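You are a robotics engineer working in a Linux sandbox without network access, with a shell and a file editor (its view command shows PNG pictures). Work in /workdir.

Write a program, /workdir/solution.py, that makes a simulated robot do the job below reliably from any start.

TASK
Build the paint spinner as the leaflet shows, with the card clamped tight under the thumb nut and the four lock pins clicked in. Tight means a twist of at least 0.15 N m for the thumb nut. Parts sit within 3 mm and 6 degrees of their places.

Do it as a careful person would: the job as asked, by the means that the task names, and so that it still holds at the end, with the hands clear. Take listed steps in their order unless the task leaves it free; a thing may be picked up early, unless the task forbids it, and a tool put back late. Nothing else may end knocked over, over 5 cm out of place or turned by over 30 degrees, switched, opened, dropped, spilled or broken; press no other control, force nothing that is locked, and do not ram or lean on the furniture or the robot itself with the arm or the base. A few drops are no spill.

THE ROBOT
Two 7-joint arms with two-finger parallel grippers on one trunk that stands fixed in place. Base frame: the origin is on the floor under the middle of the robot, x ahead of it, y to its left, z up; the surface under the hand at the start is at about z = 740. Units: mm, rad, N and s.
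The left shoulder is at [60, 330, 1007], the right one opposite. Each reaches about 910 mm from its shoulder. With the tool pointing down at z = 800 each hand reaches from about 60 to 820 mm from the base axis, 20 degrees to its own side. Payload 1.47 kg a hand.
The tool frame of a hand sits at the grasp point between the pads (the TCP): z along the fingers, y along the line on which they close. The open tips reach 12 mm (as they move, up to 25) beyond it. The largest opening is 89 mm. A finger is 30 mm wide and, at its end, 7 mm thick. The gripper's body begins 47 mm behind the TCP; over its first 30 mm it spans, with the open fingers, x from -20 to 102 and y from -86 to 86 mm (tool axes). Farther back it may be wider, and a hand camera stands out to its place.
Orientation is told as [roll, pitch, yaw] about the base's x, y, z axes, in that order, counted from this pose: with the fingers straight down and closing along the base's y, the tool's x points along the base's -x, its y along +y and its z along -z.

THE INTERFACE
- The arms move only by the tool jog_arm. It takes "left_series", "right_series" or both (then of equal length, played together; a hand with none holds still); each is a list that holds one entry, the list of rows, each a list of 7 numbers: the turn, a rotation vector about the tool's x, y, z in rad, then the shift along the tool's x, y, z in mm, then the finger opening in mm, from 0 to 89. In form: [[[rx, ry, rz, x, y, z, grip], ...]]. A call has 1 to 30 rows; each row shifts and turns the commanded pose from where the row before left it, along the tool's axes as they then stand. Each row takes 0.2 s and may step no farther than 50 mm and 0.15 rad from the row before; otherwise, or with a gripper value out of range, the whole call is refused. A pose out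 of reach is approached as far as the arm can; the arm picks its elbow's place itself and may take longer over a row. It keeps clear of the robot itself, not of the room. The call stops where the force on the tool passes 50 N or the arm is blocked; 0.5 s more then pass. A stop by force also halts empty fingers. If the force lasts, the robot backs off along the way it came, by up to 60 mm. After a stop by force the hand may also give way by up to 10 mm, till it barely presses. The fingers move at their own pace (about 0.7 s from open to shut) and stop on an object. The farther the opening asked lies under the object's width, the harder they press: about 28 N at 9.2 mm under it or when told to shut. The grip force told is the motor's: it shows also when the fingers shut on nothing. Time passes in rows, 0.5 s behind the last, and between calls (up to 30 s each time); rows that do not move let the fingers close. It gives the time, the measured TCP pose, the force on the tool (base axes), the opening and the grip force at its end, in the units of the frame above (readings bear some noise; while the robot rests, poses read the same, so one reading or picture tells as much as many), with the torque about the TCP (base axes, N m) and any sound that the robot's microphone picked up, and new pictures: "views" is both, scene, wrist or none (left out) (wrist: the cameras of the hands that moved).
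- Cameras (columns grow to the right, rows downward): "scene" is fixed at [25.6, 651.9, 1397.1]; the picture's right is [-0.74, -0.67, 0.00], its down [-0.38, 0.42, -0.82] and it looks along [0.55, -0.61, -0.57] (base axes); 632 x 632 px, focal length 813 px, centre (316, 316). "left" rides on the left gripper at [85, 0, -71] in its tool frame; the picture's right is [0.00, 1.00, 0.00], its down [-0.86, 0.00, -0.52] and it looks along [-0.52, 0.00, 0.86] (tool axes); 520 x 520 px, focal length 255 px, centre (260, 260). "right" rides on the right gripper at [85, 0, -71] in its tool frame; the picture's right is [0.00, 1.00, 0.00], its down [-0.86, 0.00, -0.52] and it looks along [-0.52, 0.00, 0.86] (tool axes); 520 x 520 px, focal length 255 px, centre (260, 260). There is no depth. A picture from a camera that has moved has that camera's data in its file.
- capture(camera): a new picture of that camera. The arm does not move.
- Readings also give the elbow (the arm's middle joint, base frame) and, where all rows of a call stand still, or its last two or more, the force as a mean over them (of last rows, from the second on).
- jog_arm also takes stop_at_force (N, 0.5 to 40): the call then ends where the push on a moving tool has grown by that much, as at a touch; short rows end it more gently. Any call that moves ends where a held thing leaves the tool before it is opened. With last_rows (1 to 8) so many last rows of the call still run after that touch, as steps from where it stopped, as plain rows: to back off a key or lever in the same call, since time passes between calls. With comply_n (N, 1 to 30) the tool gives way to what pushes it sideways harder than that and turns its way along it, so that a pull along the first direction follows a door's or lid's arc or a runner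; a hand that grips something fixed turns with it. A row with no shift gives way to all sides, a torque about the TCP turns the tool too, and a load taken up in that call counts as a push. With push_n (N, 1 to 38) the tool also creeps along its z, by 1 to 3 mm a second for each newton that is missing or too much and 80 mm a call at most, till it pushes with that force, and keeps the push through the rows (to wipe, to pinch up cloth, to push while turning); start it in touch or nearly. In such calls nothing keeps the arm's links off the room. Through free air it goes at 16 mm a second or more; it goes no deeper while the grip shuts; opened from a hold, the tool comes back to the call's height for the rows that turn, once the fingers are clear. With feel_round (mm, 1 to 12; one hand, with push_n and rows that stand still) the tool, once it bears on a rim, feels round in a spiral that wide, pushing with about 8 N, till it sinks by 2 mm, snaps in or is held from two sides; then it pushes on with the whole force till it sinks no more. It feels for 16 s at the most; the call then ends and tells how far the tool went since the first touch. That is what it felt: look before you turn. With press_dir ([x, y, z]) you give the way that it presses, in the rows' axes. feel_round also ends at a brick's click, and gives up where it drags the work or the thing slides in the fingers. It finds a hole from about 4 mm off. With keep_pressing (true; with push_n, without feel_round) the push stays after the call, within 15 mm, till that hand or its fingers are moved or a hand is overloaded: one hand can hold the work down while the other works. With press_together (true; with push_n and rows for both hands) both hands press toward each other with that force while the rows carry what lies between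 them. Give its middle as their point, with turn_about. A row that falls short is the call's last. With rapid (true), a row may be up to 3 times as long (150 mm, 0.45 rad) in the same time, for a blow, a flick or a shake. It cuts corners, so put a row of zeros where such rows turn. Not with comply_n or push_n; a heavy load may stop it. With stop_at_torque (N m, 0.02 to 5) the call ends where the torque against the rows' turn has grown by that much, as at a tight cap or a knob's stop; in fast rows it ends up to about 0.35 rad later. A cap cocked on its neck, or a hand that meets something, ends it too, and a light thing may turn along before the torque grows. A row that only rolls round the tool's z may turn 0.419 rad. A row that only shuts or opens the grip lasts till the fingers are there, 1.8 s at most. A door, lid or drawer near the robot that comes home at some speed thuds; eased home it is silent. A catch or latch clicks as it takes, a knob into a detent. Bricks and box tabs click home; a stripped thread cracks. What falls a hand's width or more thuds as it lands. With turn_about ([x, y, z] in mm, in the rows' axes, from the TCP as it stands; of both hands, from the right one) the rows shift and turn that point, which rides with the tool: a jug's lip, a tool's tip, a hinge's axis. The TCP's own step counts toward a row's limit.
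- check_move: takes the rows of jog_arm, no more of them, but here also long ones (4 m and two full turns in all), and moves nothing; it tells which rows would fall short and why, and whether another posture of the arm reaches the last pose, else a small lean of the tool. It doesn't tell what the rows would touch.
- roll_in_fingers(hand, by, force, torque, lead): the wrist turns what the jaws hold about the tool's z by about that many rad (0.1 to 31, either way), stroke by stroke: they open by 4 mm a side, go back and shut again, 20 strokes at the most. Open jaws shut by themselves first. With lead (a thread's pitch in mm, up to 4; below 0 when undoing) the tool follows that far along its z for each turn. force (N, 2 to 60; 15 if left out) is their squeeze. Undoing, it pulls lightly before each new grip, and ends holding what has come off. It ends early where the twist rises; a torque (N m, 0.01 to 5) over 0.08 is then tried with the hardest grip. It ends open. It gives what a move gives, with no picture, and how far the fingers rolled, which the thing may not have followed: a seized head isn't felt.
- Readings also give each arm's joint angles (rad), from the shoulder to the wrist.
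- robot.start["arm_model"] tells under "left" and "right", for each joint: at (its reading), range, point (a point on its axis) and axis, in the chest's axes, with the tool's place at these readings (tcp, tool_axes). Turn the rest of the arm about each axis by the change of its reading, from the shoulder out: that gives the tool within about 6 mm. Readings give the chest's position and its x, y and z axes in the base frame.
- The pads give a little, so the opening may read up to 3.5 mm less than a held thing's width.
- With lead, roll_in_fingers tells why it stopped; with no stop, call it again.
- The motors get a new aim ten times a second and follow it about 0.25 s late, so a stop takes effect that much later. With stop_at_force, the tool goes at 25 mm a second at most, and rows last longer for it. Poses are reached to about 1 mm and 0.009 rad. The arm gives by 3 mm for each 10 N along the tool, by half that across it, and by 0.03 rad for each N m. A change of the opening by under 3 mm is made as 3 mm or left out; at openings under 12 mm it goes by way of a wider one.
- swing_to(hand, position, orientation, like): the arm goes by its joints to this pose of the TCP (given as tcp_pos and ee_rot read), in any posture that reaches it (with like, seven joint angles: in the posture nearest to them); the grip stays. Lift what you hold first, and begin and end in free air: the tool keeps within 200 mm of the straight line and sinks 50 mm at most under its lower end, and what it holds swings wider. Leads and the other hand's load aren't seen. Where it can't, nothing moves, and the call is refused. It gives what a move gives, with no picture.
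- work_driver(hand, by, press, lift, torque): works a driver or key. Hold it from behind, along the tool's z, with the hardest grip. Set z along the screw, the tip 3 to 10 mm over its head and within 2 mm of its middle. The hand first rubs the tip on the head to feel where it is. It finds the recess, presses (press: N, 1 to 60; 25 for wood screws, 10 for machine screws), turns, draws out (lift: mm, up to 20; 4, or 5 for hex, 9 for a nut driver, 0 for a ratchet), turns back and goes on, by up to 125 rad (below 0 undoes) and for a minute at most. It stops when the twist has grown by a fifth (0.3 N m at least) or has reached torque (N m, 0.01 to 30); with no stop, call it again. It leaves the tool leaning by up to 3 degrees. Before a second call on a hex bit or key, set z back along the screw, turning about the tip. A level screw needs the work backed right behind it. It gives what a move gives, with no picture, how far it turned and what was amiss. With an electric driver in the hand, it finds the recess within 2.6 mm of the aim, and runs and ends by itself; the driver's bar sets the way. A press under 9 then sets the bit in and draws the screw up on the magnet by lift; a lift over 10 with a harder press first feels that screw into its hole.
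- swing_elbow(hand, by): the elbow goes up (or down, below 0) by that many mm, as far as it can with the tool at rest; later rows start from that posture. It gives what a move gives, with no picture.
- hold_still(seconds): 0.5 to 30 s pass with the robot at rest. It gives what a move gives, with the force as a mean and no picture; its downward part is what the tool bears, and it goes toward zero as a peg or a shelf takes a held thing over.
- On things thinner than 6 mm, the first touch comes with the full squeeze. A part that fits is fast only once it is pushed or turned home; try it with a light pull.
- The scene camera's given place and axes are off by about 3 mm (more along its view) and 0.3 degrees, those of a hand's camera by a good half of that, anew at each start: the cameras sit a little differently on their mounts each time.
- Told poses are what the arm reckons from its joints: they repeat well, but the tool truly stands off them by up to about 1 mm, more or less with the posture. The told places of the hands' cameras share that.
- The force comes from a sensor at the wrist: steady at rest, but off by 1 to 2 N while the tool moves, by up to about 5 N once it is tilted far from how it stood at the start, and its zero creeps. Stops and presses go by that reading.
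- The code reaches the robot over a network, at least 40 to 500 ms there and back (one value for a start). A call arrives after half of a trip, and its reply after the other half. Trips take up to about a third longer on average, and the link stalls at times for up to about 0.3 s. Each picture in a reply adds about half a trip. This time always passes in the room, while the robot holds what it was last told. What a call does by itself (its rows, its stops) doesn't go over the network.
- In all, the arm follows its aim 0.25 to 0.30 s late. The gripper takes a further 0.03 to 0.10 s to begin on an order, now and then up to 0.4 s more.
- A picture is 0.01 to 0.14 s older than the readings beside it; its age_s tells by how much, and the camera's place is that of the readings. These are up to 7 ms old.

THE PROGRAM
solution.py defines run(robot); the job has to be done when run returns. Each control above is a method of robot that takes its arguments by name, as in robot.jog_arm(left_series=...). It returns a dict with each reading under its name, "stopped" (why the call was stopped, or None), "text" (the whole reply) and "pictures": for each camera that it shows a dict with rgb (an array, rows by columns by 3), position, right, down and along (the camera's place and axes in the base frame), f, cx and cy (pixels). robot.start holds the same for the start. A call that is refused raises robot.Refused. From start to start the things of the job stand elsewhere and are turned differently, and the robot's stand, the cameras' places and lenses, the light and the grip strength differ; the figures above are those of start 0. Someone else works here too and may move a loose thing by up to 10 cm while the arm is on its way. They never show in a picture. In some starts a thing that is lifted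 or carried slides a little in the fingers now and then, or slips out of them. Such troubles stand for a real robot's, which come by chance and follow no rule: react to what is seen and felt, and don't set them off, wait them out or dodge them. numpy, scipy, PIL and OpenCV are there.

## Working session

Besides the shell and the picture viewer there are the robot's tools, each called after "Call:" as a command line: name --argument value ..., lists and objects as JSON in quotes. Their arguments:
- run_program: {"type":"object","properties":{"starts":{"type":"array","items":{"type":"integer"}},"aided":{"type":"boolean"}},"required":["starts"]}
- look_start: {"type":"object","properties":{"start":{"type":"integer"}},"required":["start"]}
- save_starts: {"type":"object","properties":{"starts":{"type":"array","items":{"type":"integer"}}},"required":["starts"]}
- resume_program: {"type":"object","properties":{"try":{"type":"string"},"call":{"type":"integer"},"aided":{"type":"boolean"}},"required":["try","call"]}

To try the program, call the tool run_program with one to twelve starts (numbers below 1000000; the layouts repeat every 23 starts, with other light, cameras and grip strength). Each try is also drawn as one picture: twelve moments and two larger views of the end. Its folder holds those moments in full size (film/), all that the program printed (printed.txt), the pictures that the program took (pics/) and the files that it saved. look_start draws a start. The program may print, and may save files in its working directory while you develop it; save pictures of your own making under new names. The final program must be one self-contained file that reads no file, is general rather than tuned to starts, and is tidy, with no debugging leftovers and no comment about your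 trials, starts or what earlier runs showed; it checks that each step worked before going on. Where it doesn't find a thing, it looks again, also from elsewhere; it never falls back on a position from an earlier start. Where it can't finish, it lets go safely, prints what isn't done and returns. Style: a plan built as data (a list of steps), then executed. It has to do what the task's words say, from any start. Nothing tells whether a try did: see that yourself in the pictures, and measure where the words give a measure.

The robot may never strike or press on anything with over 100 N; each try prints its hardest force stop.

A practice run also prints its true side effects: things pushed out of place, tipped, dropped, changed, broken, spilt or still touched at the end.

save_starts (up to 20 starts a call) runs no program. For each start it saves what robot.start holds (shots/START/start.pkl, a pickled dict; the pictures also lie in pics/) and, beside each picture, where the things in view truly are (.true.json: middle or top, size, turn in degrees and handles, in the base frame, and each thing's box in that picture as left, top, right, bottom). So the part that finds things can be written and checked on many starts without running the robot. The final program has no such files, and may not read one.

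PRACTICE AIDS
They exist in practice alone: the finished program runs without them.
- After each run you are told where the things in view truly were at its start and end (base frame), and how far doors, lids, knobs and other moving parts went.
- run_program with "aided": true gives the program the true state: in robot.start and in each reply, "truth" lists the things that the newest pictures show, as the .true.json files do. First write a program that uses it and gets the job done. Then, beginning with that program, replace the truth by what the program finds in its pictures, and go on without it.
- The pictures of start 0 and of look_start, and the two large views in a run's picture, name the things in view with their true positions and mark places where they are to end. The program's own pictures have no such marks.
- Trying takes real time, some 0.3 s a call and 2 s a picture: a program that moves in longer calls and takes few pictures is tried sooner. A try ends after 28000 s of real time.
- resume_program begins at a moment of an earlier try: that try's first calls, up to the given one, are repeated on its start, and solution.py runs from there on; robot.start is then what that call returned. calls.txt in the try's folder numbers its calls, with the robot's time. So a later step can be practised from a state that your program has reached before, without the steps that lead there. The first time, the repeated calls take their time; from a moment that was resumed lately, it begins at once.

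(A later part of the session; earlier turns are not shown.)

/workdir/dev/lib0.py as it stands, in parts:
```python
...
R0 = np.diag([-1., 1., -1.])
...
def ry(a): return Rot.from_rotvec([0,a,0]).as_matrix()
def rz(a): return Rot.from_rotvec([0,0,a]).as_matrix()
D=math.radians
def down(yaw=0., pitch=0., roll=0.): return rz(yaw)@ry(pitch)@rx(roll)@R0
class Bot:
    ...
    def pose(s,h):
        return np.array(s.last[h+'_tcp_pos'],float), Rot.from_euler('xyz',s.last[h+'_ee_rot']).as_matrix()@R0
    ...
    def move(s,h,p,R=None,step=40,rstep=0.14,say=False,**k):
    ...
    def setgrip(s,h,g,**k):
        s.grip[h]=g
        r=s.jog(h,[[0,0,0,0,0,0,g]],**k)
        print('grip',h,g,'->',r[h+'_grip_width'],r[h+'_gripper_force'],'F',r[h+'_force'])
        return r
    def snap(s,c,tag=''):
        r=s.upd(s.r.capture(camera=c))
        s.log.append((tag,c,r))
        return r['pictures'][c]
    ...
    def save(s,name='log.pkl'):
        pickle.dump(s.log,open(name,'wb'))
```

```bash
cd /workdir; ls runs/004_start0 runs/004_start0/pics; head -c 2500 runs/004_start0/printed.txt; head -8 runs/004_start0/calls.txt | cut -c1-250; cat > dev/mont.py <<'EOF'
import sys
from PIL import Image, ImageDraw
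def mont(files,out,cols=3,size=None,crop=None,labels=None):
    ims=[]
    for f in files:
        im=Image.open(f).convert('RGB') if isinstance(f,str) else Image.fromarray(f)
        if crop: im=im.crop(crop)
        if size: im=im.resize((size,int(size*im.size[1]/im.size[0])),Image.LANCZOS)
        ims.append(im)
    w=max(i.size[0] for i in ims); h=max(i.size[1] for i in ims)
    rows=(len(ims)+cols-1)//cols
    W=Image.new('RGB',(w*min(cols,len(ims)),h*rows))
    for i,im in enumerate(ims):
        W.paste(im,((i%cols)*w,(i//cols)*h))
        t=labels[i] if labels else (files[i].split('/')[-1] if isinstance(files[i],str) else str(i))
        ImageDraw.Draw(W).text(((i%cols)*w+3,(i//cols)*h+3),t,fill=(255,255,0),stroke_width=1,stroke_fill=(0,0,0))
    W.save(out)
if __name__=='__main__':
    mont(sys.argv[3:],'/workdir/tmp/a.png',int(sys.argv[1]),int(sys.argv[2]) or None)
EOF
python3 dev/mont.py 4 480 $(ls runs/004_start0/pics/*.png | grep -v 000_ | head -13)
```

```text
runs/004_start0:
calls.txt
film
film.png
log.pkl
pics
printed.txt
solution.py

runs/004_start0/pics:
000_left.json
000_left.png
000_right.json
000_right.png
000_scene.json
000_scene.png
007_left.json
007_left.png
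011_left.json
011_left.png
016_left.json
016_left.png
021_left.json
021_left.png
026_left.json
026_left.png
030_left.json
030_left.png
036_right.json
036_right.png
041_right.json
041_right.png
046_right.json
046_right.png
051_right.json
051_right.png
056_right.json
056_right.png
061_right.json
061_right.png
066_right.json
066_right.png
<class 'list'> {'name': 'spinner base', 'centre': [703.0, -13.0, 768.0], 'size': [120.0, 120.0, 56.0], 'yaw': -8.0, 'tilt': 0, 'foot_top_z': [740.0, 796.0]}
move left [ 450  250 1000] err [-0.7  0.2  0. ] rot [-0.16  0.05  0.  ] stop None F [-0.1, 0.0, -0.3]
time_s: 1.4
left_tcp_pos: [449.3, 250.2, 1000.0]
left_ee_rot: [-0.002, 0.002, 0.5]
left_force: [-0.1, 0.0, -0.3]
left_wrist_torque: [0.01, -0.01, -0.01]
left_grip_width: 88.8
left_gripper_force: 0.1
left_joint angles: [0.541, -0.276, -0.309, 2.217, -0.086, 1.19, -2.365]
left_elbow: [40.9, 359.9, 1303.0]
right_tcp_pos: [422.0, -190.9, 1017.4]
right_ee_rot: [0.0, 0.0, 0.0]
right_force: [-0.3, 0.0, 0.1]
right_wrist_torque: [0.0, -0.05, 0.0]
right_grip_width: 88.8
right_gripper_force: 0.1
right_joint angles: [1.412, -0.511, -0.866, 2.189, -0.394, 1.321, -2.424]
right_elbow: [82.1, -448.1, 1279.2]
left joints allow a turn about the tool's z of: [0.698, -5.585]
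chest position: [-0.0, -0.1, 1006.9]
chest axes: [[1.0, 0.0, 0.0], [0.0, 1.0, 0.0], [0.0, 0.0, 1.0]]
dict_keys(['stopped', 'text', 'time_s', 'left_tcp_pos', 'left_ee_rot', 'left_force', 'left_wrist_torque', 'left_grip_width', 'left_gripper_force', 'left_joint angles', 'left_elbow', 'right_tcp_pos', 'right_ee_rot', 'right_force', 'right_wrist_torque', 'right_grip_width', 'right_gripper_force', 'right_joint angles', 'right_elbow', "left joints allow a turn about the tool's z of", 'chest position', 'chest axes', 'truth', 'pictures'])
move left [ 450  250 1000] err [ 0.2 -0.1  0. ] rot [ 0.   -0.11  0.11] stop None F [-0.1, 0.1, -0.4]
move left [759.64 238.   800.48] err [ 0.86 -0.4   0.52] rot [0.11 0.29 0.29] stop None F [0.5, 0.3, 0.5]
move left [771.81 238.   880.  ] err [-12.21  -0.3   -0.4 ] rot [  0.16 -29.62   0.14] stop None F [0.0, 0.1, 0.0]
move left [771.81 238.   820.17] err [-12.51   0.4   58.03] rot [ -0.18 -29.05   0.23] stop None F [0.0, 0.0, -0.1]
move left [554.88 309.   794.16] err [ 0.22 -0.6   0.44] rot [ 0.23  0.11 -0.  ] stop None F [-0.2, 0.1, -0.1]
move left [560.67 309.   794.9 ] err [-0.37 -0.3  -1.1 ] rot [ 0.25 -0.17  0.25] stop None F [-0.1, 0.5, -0.3]
move left [534.88 125.   778.16] err [ 0.22 -1.1  -0.26] rot [ 0.   -0.23  0.17] stop None F [0.2, -0.1, -0.2]
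move left [528.88 202.   774.16] err [-1.18  0.7  -0.56] rot [ 0.23  0.11 -0.29] stop None F [0.1, 0.0, -0.2]
move left [ 450  330 1000] err [ 0.2 -0.5  0.4] rot [ 0.11 -0.11  0.  ] stop None F [0.2, 0.1, -0.3]
move right [732.88 -13.   880.  ] err [-28.08 -16.6   13.1 1.4 s jog_arm
2 2.8 s jog_arm
3 3.6 s jog_arm
4 6.1 s jog_arm
5 7.1 s jog_arm
6 7.1 s capture
7 8.5 s jog_arm
8 9.3 s jog_arm
```

View /workdir/tmp/a.png

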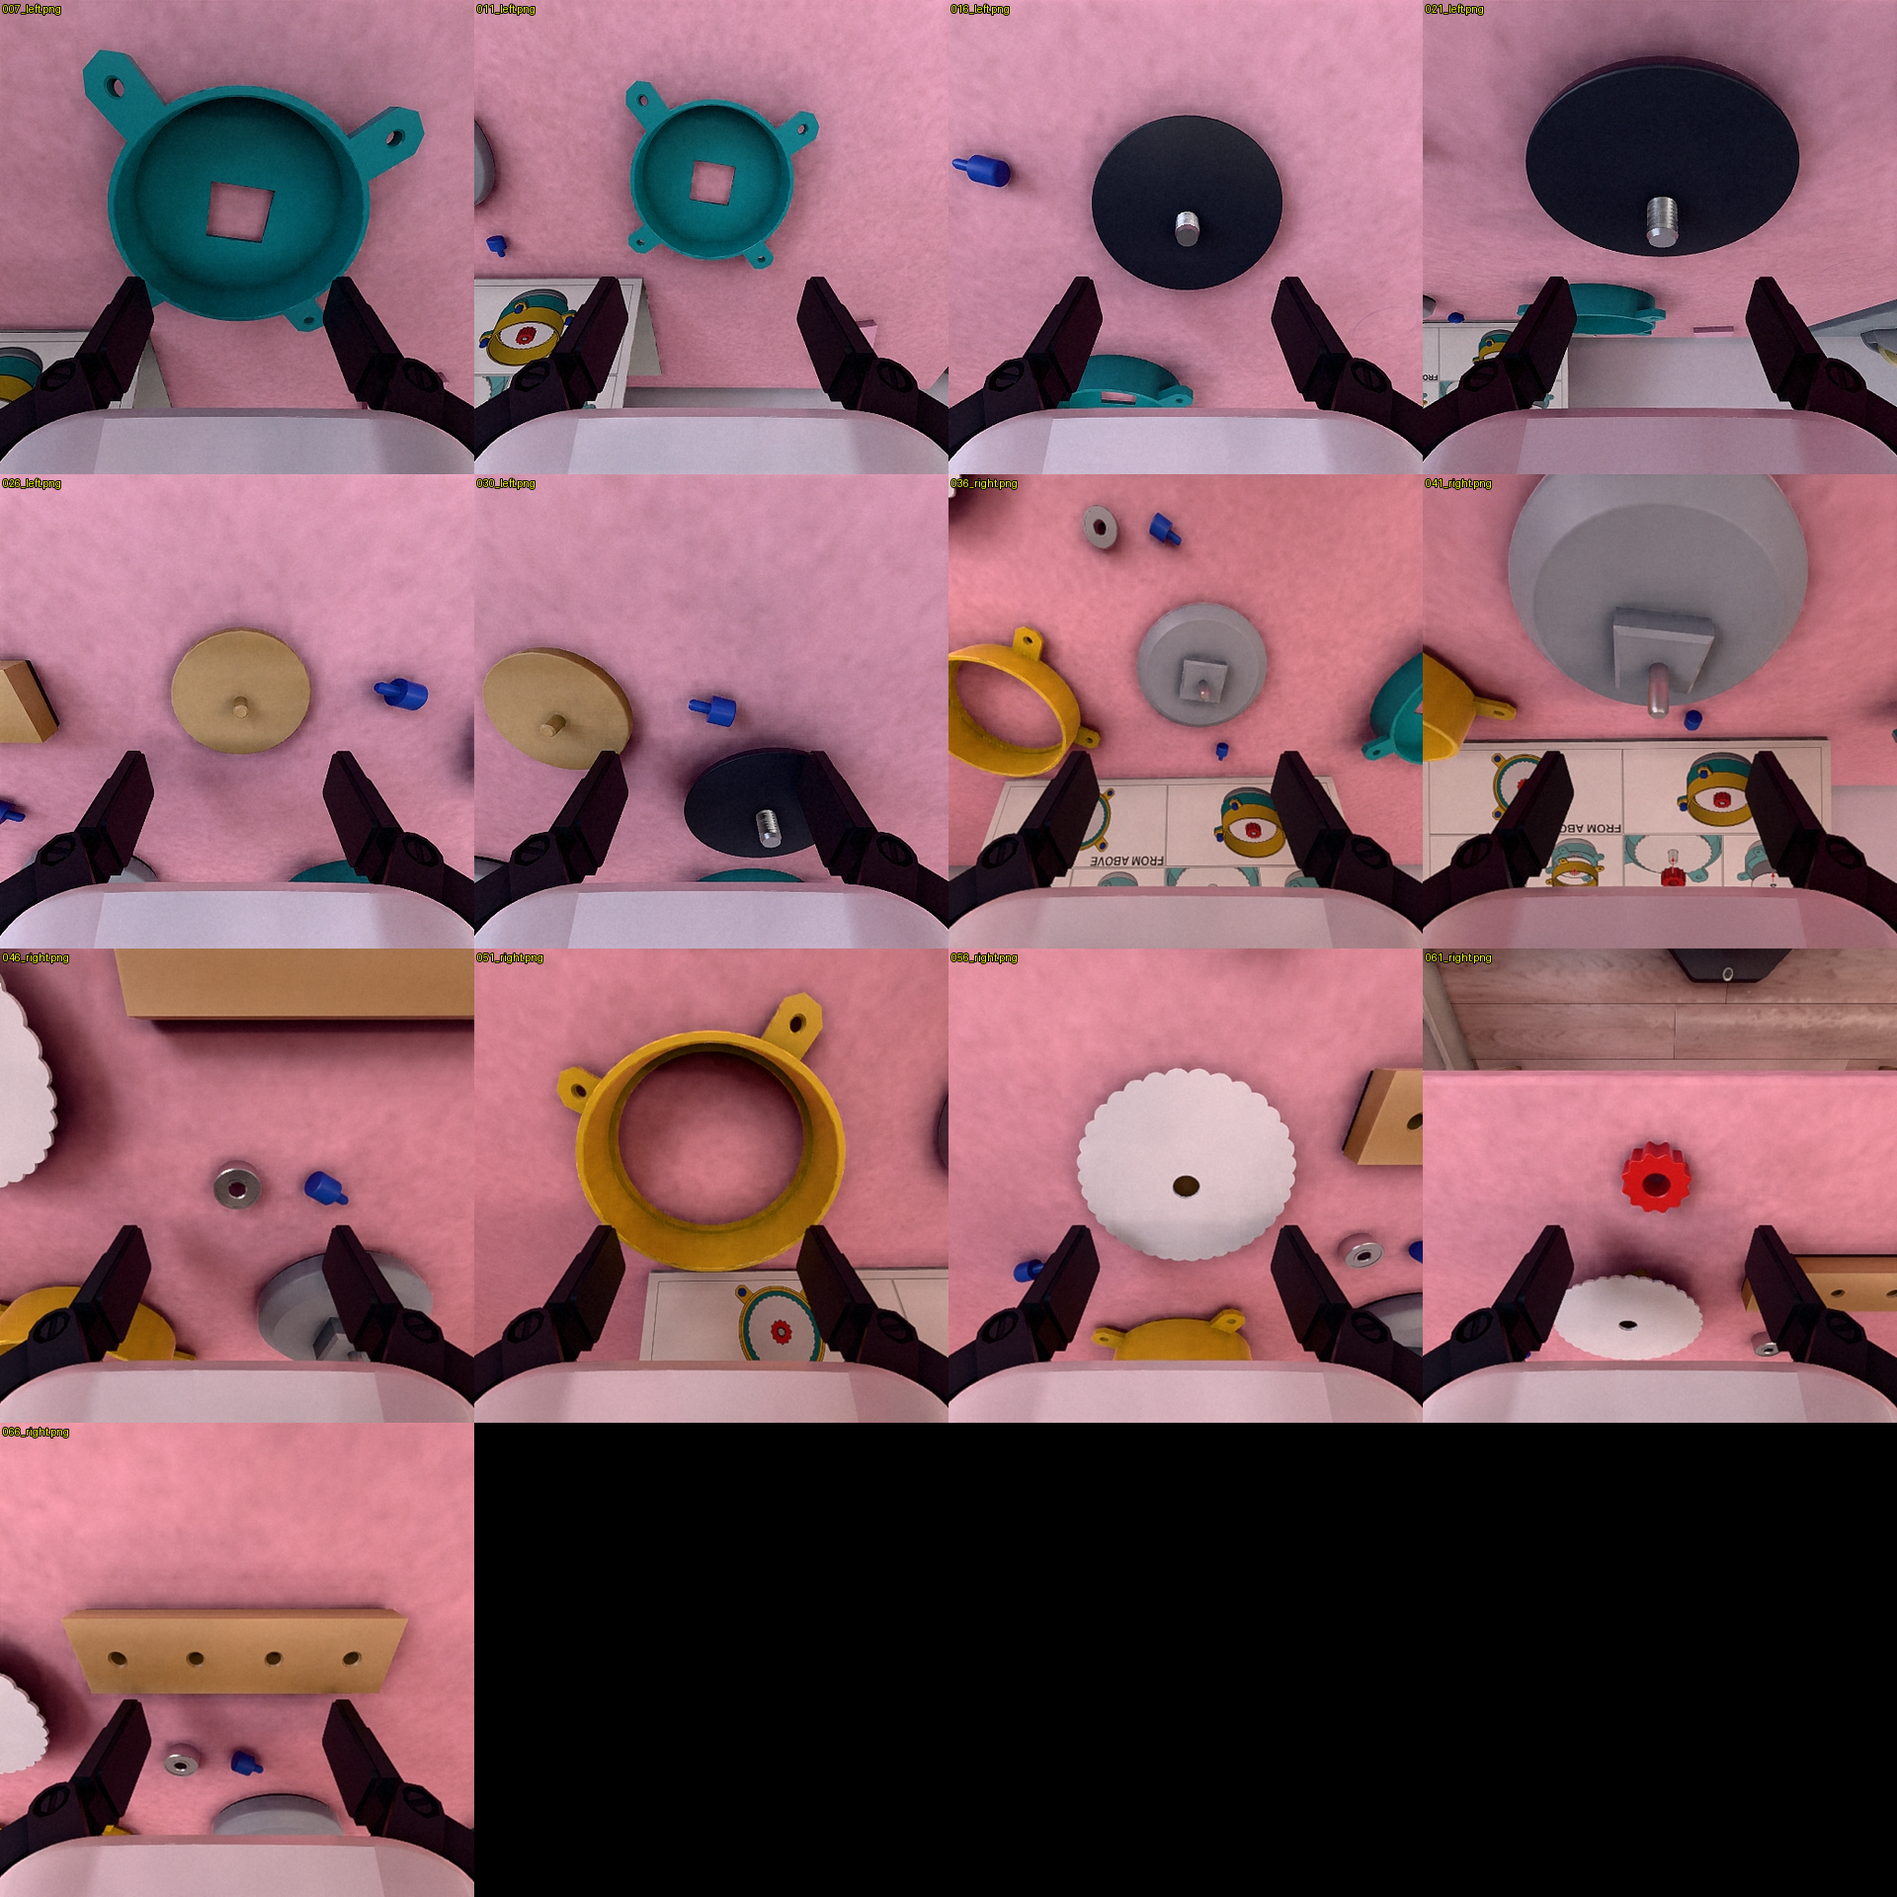

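```bash
cd /workdir; cat > dev/vt.py <<'EOF'
import numpy as np, cv2, json, pickle
from PIL import Image
np.set_printoptions(precision=2, suppress=True, linewidth=160)
def load(path):
    d=json.load(open(path[:-4]+'.json')); d={k:(np.array(v) if isinstance(v,list) else v) for k,v in d.items()}
    d['rgb']=np.array(Image.open(path).convert('RGB')); return d
def proj(c,P):
    P=np.asarray(P,float)-c['position']; z=P@c['along']
    return np.stack([c['cx']+c['f']*(P@c['right'])/z, c['cy']+c['f']*(P@c['down'])/z],-1)
def ray(c,u,v):
    return c['along']+c['right']*(u-c['cx'])/c['f']+c['down']*(v-c['cy'])/c['f']
def onz(c,u,v,z):
    d=ray(c,u,v); return c['position']+d*(z-c['position'][2])/d[2]
def rect(c,o,ex,ey,half,res,grid=10,gamma=1.0,halfy=None):
    halfy=halfy or half
    a=np.arange(-half,half+1e-6,res); b=np.arange(-halfy,halfy+1e-6,res); X,Y=np.meshgrid(a,-b)
    P=np.array(o)+X[...,None]*np.array(ex)+Y[...,None]*np.array(ey)
    uv=proj(c,P).astype(np.float32)-0.5
    im=cv2.remap(c['rgb'],uv[...,0],uv[...,1],cv2.INTER_CUBIC)
    im=(255*(im/255.)**gamma).astype(np.uint8)
    if grid:
        ov=im.copy()
        for g in np.arange(-(half//grid)*grid,half+1,grid):
            k=int(round((g+half)/res)); cv2.line(ov,(k,0),(k,len(b)),(255,255,255),1); cv2.putText(im,f'{g:.0f}',(k+1,10),0,0.33,(0,0,0),1);cv2.putText(ov,f'{g:.0f}',(k+1,10),0,0.33,(0,0,0),1)
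        for g in np.arange(-(halfy//grid)*grid,halfy+1,grid):
            k=int(round((halfy-g)/res)); cv2.line(ov,(0,k),(len(a),k),(255,255,255),1); cv2.putText(im,f'{g:.0f}',(1,k-1),0,0.33,(0,0,0),1); cv2.putText(ov,f'{g:.0f}',(1,k-1),0,0.33,(0,0,0),1)
        im=cv2.addWeighted(im,0.7,ov,0.3,0)
    return im
def top(c,o,yaw,half,res,**k):
    a=np.radians(yaw); return rect(c,o,[np.cos(a),np.sin(a),0],[-np.sin(a),np.cos(a),0],half,res,**k)
EOF
cat > dev/e2.py <<'EOF'
def run(robot):
    b=Bot(robot)
    T={}
    for t in robot.start['truth']: T.setdefault(t['name'],[]).append(t)
    def side(h,c,yaw,pitch,back,z,tag):
        # tool pitched, TCP 'back' mm short of the thing
        R=down(yaw,pitch)
        d=rz(yaw)@np.array([1.,0,0])
        p=np.array([c[0],c[1],z])-d*back
        p0=b.pose(h)[0]
        b.move(h,[p0[0],p0[1],max(p0[2],880)])
        b.move(h,[p[0],p[1],880],R)
        b.move(h,p,R,say=True,stop_at_force=5)
        b.snap(h,tag)
    # rolled over: camera under the hand gives a level view
    def low(h,c,yaw,tag,dist=110,z=790):
        R=down(yaw,D(35))
        R=rz(yaw)@ry(D(-0))@R0
        side(h,c,yaw,D(-40),dist,z,tag)
    def cen(n,i=0):
        l=[t for t in b.truth if t['name']==n]
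        return (l[i] if l else T[n][i])['centre']
    side('left',cen('drip tub'),0,D(-45),90,775,'tub')
    b.snap('scene')
    side('left',cen('spinner platter'),0,D(-45),70,770,'platter')
    b.move('left',[450,330,1000],down(0.),say=True)
    side('right',cen('spinner base'),0,D(-45),50,800,'base')
    side('right',cen('splash collar'),0,D(-45),80,790,'collar')
    side('right',cen('spin card'),0,D(-45),62,765,'card')
    b.move('right',[450,-330,1000])
    # the right hand seen by the left camera
    b.move('right',[520,-40,930],down(0.),say=True)
    b.move('left',[520,200,960],down(D(-90),D(-45)),say=True)
    b.snap('left')
    b.move('right',[520,-40,930],down(D(90)),say=True)
    b.snap('left')
    b.setgrip('right',30); b.snap('left');b.snap('right')
    b.setgrip('right',0); b.snap('left');b.snap('right')
    b.save()
EOF
cat dev/lib0.py dev/e2.py > solution.py
python3 - <<'EOF'
import sys; sys.path.insert(0,'dev')
from vt import *; from mont import mont
P='runs/004_start0/pics/'
ims=[top(load(P+'007_left.png'),[736,238,770],-9,90,0.2),top(load(P+'051_right.png'),[743,-207,779],-75,90,0.2),
top(load(P+'007_left.png'),[736,238,742],-9,45,0.1),top(load(P+'051_right.png'),[743,-207,749],-75,90,0.2)]
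mont(ims,'tmp/a.png',2)
EOF
```

```text
(no output)
```

View /workdir/tmp/a.png

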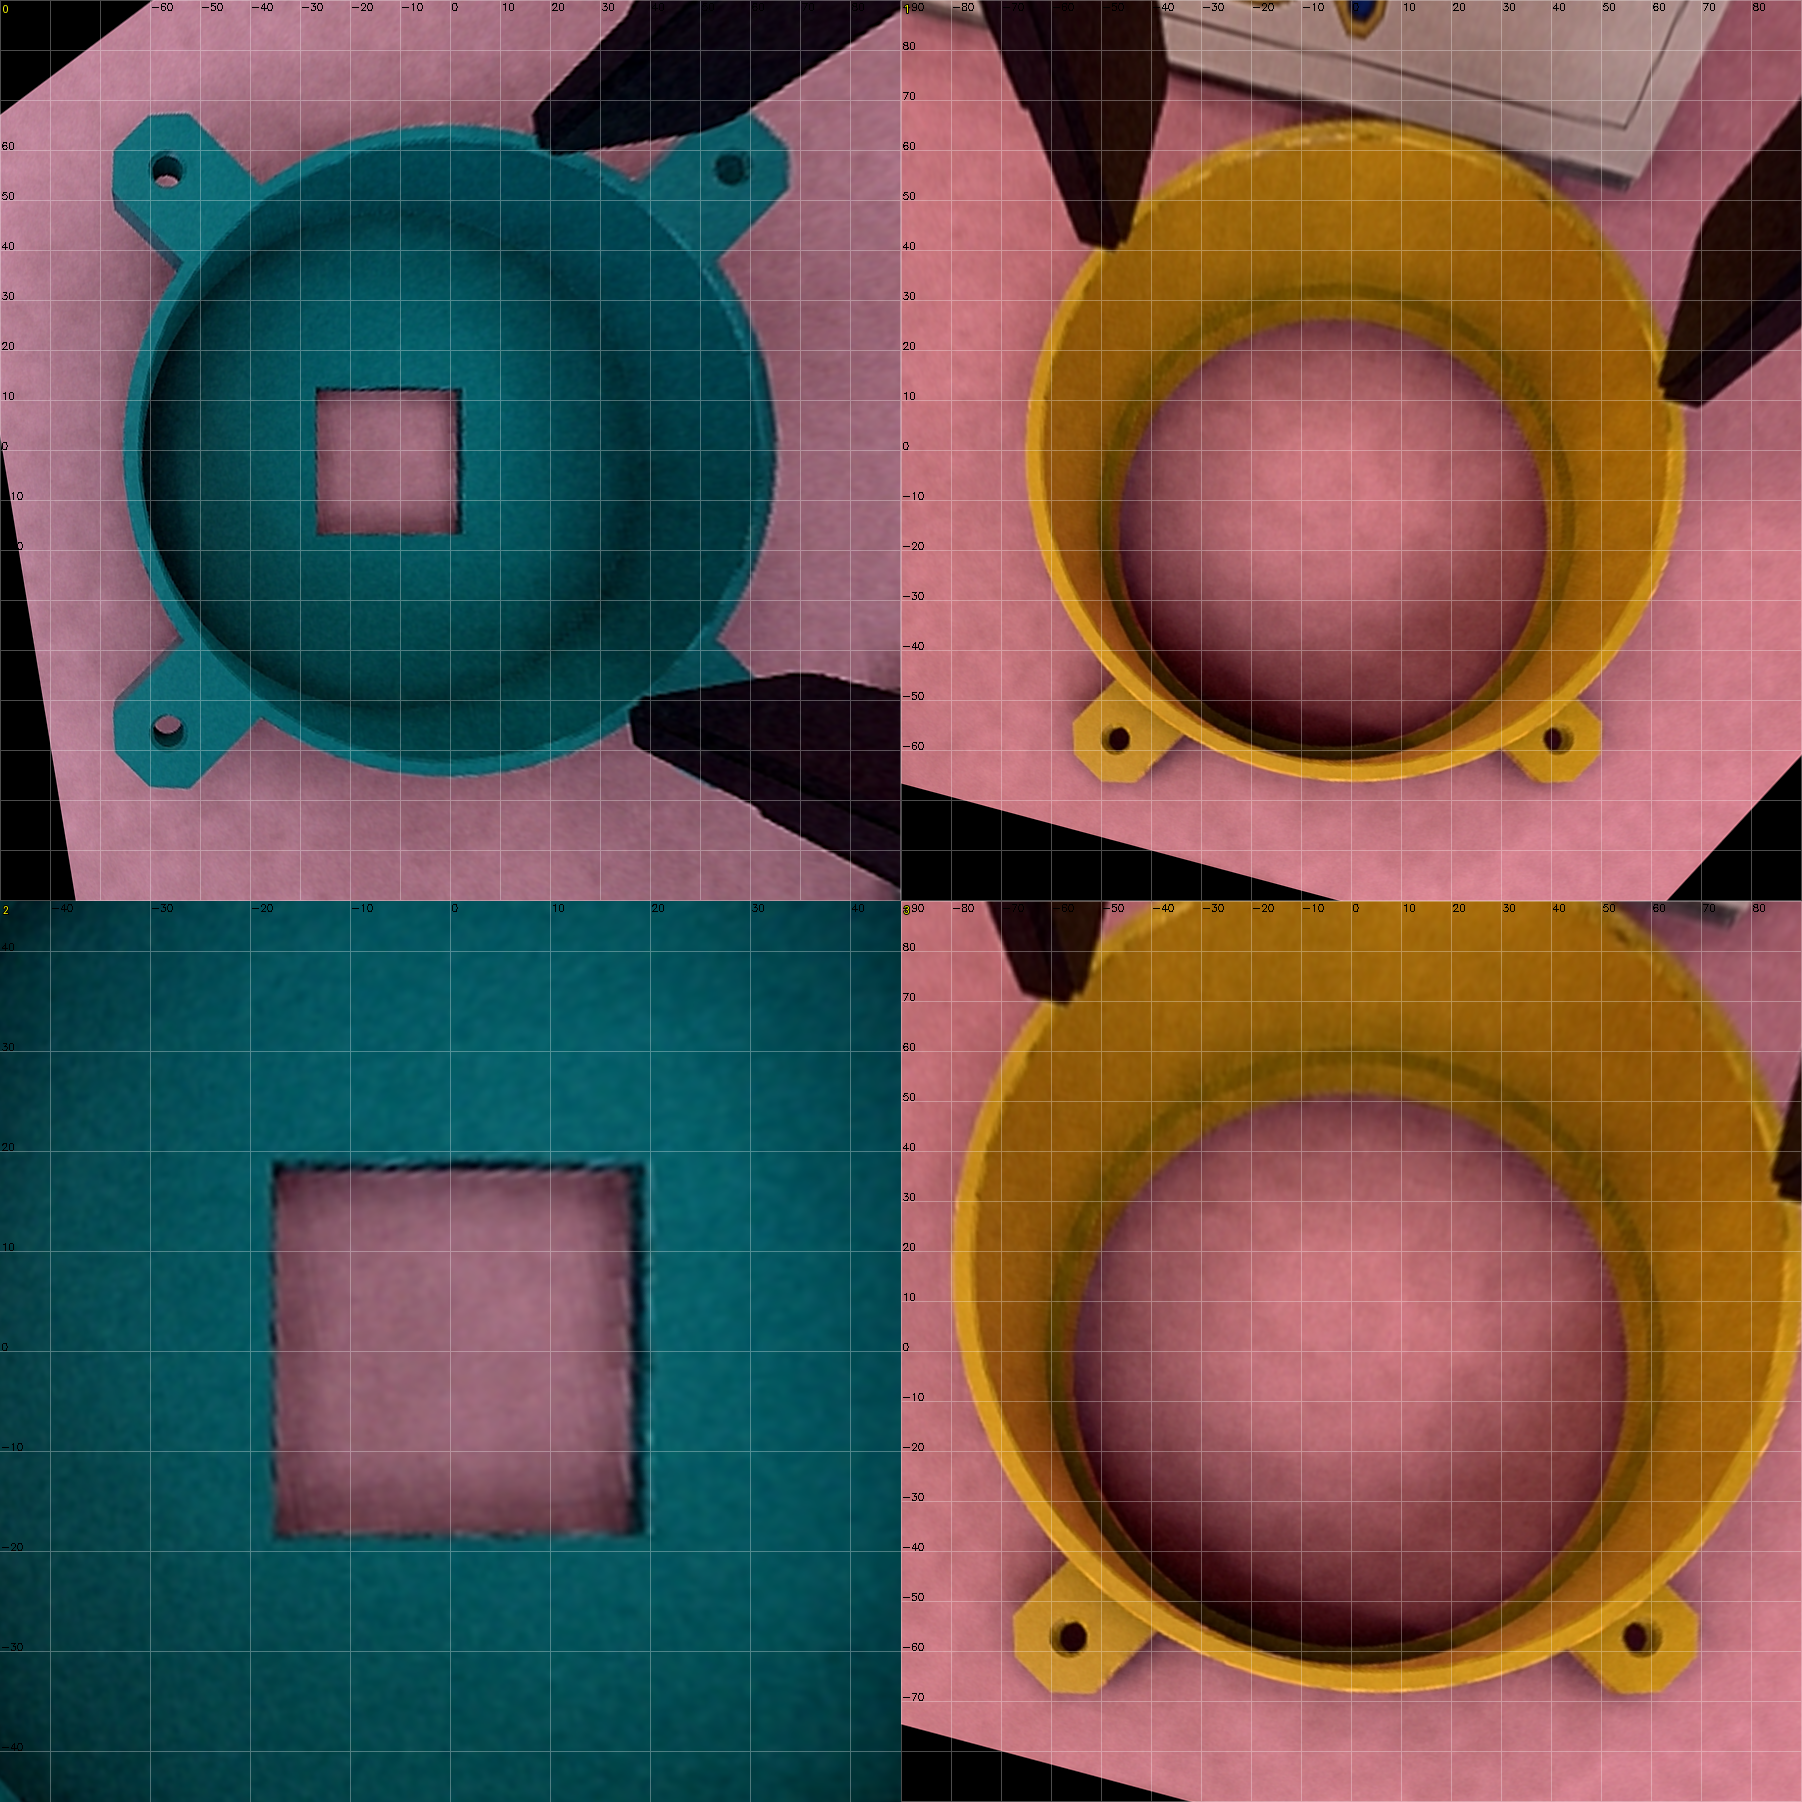

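Call:
run_program --starts '[0]' --aided true

```text
start 0: the program ran to its end; ended at 58 s after 34 calls; force stops 0; side effects: none; picture: runs/005_start0/film.png
truly, at the start (base frame, mm): spinner base middle [703.0, -13.0, 768.0], turned -8.0 degrees; drip tub middle [736.0, 238.0, 755.0], turned -9.0 degrees; thrust bearing middle [594.0, -88.0, 745.0], turned -36.0 degrees; spinner platter middle [525.0, 309.0, 757.0], turned 142.0 degrees; spin card middle [536.0, -204.0, 759.0], turned -71.0 degrees; splash collar middle [743.0, -207.0, 759.0], turned -75.0 degrees; thumb nut middle [425.0, -183.0, 747.0], turned -18.0 degrees; lock pin middle [597.0, -41.0, 747.0], turned 59.0 degrees; lock pin middle [804.0, 14.0, 747.0], turned -4.0 degrees; lock pin middle [611.0, -310.0, 747.0], turned 108.0 degrees; lock pin middle [499.0, 202.0, 747.0], turned -105.0 degrees; platter rest middle [505.0, 125.0, 749.0], turned -90.0 degrees; card rest middle [536.0, -204.0, 749.0], turned -71.0 degrees; pin holder middle [505.0, -50.0, 748.0], turned -90.0 degrees
truly, at the end (base frame, mm): spinner base middle [703.0, -13.0, 768.0], turned -8.0 degrees; drip tub middle [736.0, 238.0, 755.0], turned -9.0 degrees; thrust bearing middle [594.0, -88.0, 745.0], turned -36.0 degrees; spinner platter middle [525.0, 309.0, 757.0], turned 142.0 degrees; spin card middle [536.0, -204.0, 759.0], turned -71.0 degrees; splash collar middle [743.0, -207.0, 759.0], turned -75.0 degrees; thumb nut middle [425.0, -183.0, 747.0], turned -18.0 degrees; lock pin middle [597.0, -41.0, 747.0], turned 59.0 degrees; lock pin middle [804.0, 14.0, 747.0], turned -4.0 degrees; lock pin middle [611.0, -310.0, 747.0], turned 108.0 degrees; lock pin middle [499.0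, 202.0, 747.0], turned -105.0 degrees; pin holder middle [505.0, -50.0, 748.0], turned -90.0 degrees; platter rest middle [505.0, 125.0, 749.0], turned -90.0 degrees; card rest middle [536.0, -204.0, 749.0], turned -71.0 degrees; spinner leaflet middle [946.0, -50.0, 873.0], turned -89.0 degrees
move left [646. 238. 775.] err [ 0.1 -0.2  0.9] rot [-0.    0.08  0.11] stop None F [0.0, -0.1, -0.3]
move left [455. 309. 770.] err [ 1.1  0.2 -0.6] rot [0.   0.08 0.  ] stop None F [-0.3, -0.2, -0.1]
move left [ 450  330 1000] err [-0.9 -0.3  0.3] rot [0.23 0.11 0.11] stop None F [0.4, -0.7, -0.2]
move right [653. -13. 800.] err [ 0.5 -0.7 -1.4] rot [-0.    0.02  0.4 ] stop None F [-0.2, 0.0, 0.6]
move right [ 663. -207.  790.] err [ 0.3 -1.8 -0.4] rot [-0.12 -0.09 -0.41] stop None F [0.0, 0.0, 0.2]
move right [ 474. -204.  765.] err [0.2 0.1 0.1] rot [ 0.24 -0.03  0.13] stop None F [-0.2, -0.2, 0.3]
move right [520 -40 930] err [ 0.7 -0.6 -0.1] rot [-0.11  0.29 -0.11] stop None F [-0.6, -0.1, 0.2]
move left [520 200 960] err [0.4 0.4 0.1] rot [-0.21  0.   -0.01] stop None F [0.2, 0.4, -0.5]
move right [520 -40 930] err [-0.5  1.2  0.2] rot [0.   0.   0.01] stop None F [-0.9, 0.2, -0.5]
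grip right 30 -> 30.0 0.1 F [-0.6, 0.3, -0.4]
grip right 0 -> 0.0 22.5 F [-0.7, 0.0, -0.5]
```

```bash
cd /workdir; python3 dev/mont.py 4 480 $(ls runs/005_start0/pics/*.png | grep -v 000_ | head -12)
```

```text
(no output)
```

View /workdir/tmp/a.png

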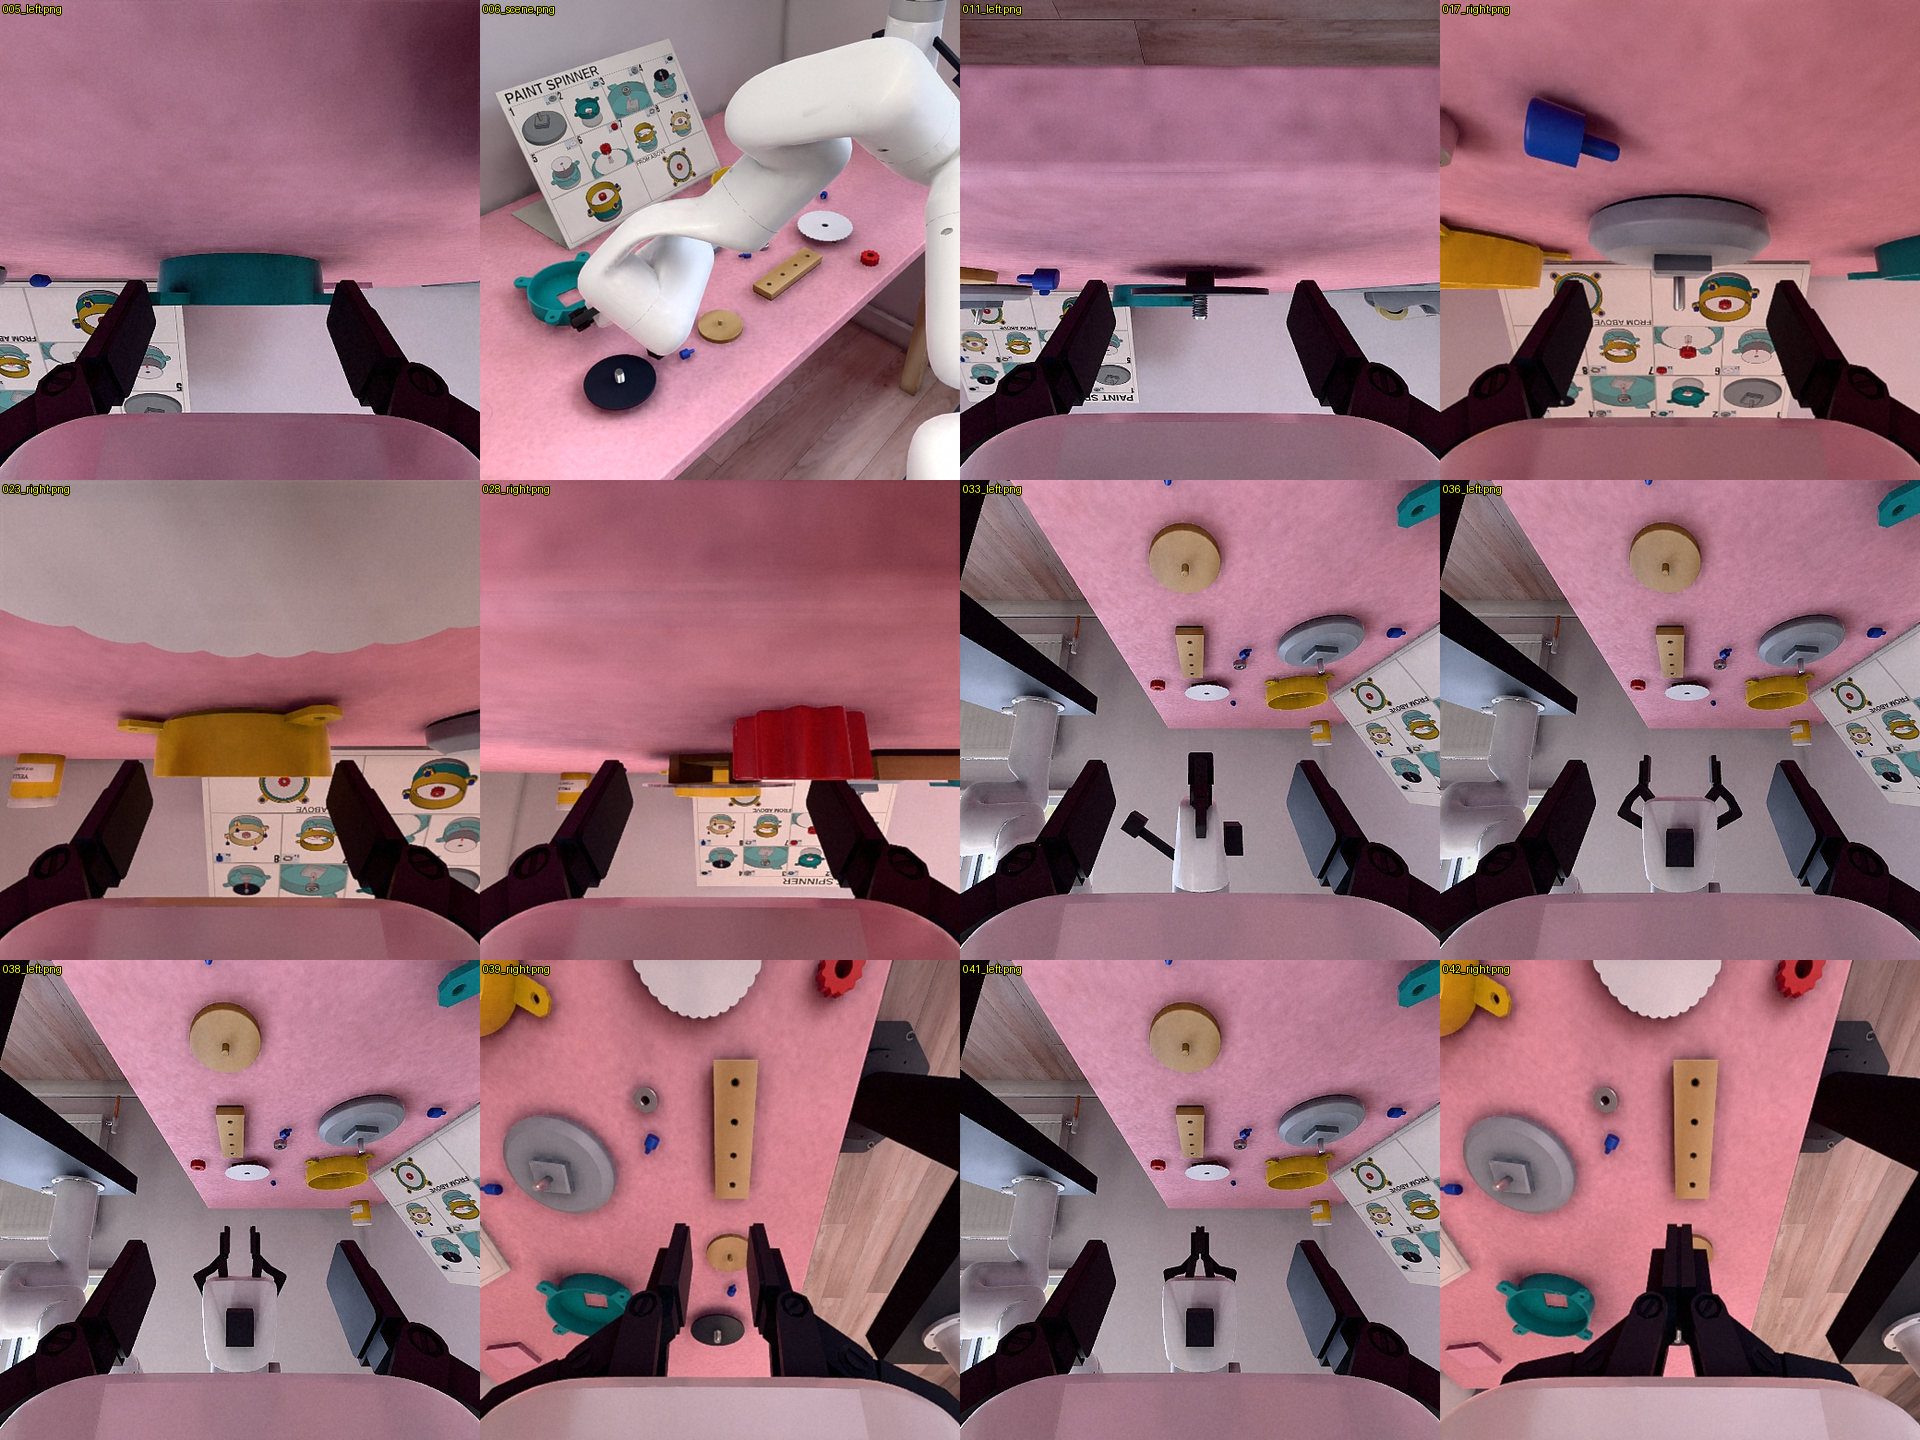

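```bash
cd /workdir; python3 - <<'EOF'
import sys; sys.path.insert(0,'dev')
from vt import *; from mont import mont
P='runs/005_start0/pics/'
def sv(f,o,half,res,halfy,**k): return rect(load(P+f),o,[0,-1,0],[0,0,1],half,res,halfy=halfy,**k)
ims=[sv('011_left.png',[525,309,740],55,0.125,40,gamma=0.6,grid=5),sv('017_right.png',[703,-13,760],65,0.15,48,grid=5),
sv('023_right.png',[743,-207,740],95,0.216,60),sv('028_right.png',[536,-204,740],55,0.125,35,gamma=0.6,grid=5)]
mont(ims,'tmp/a.png',2)
ims=[rect(load(P+'033_left.png'),[520,-40,1000],[1,0,0],[0,0,1],110,0.35,gamma=0.6)]+[rect(load(P+f),[520,-40,1000],[1,0,0],[0,0,1],110,0.35,gamma=0.6) for f in ['036_left.png','038_left.png','041_left.png']]
mont(ims,'tmp/b.png',2)
EOF
```

```text
(no output)
```

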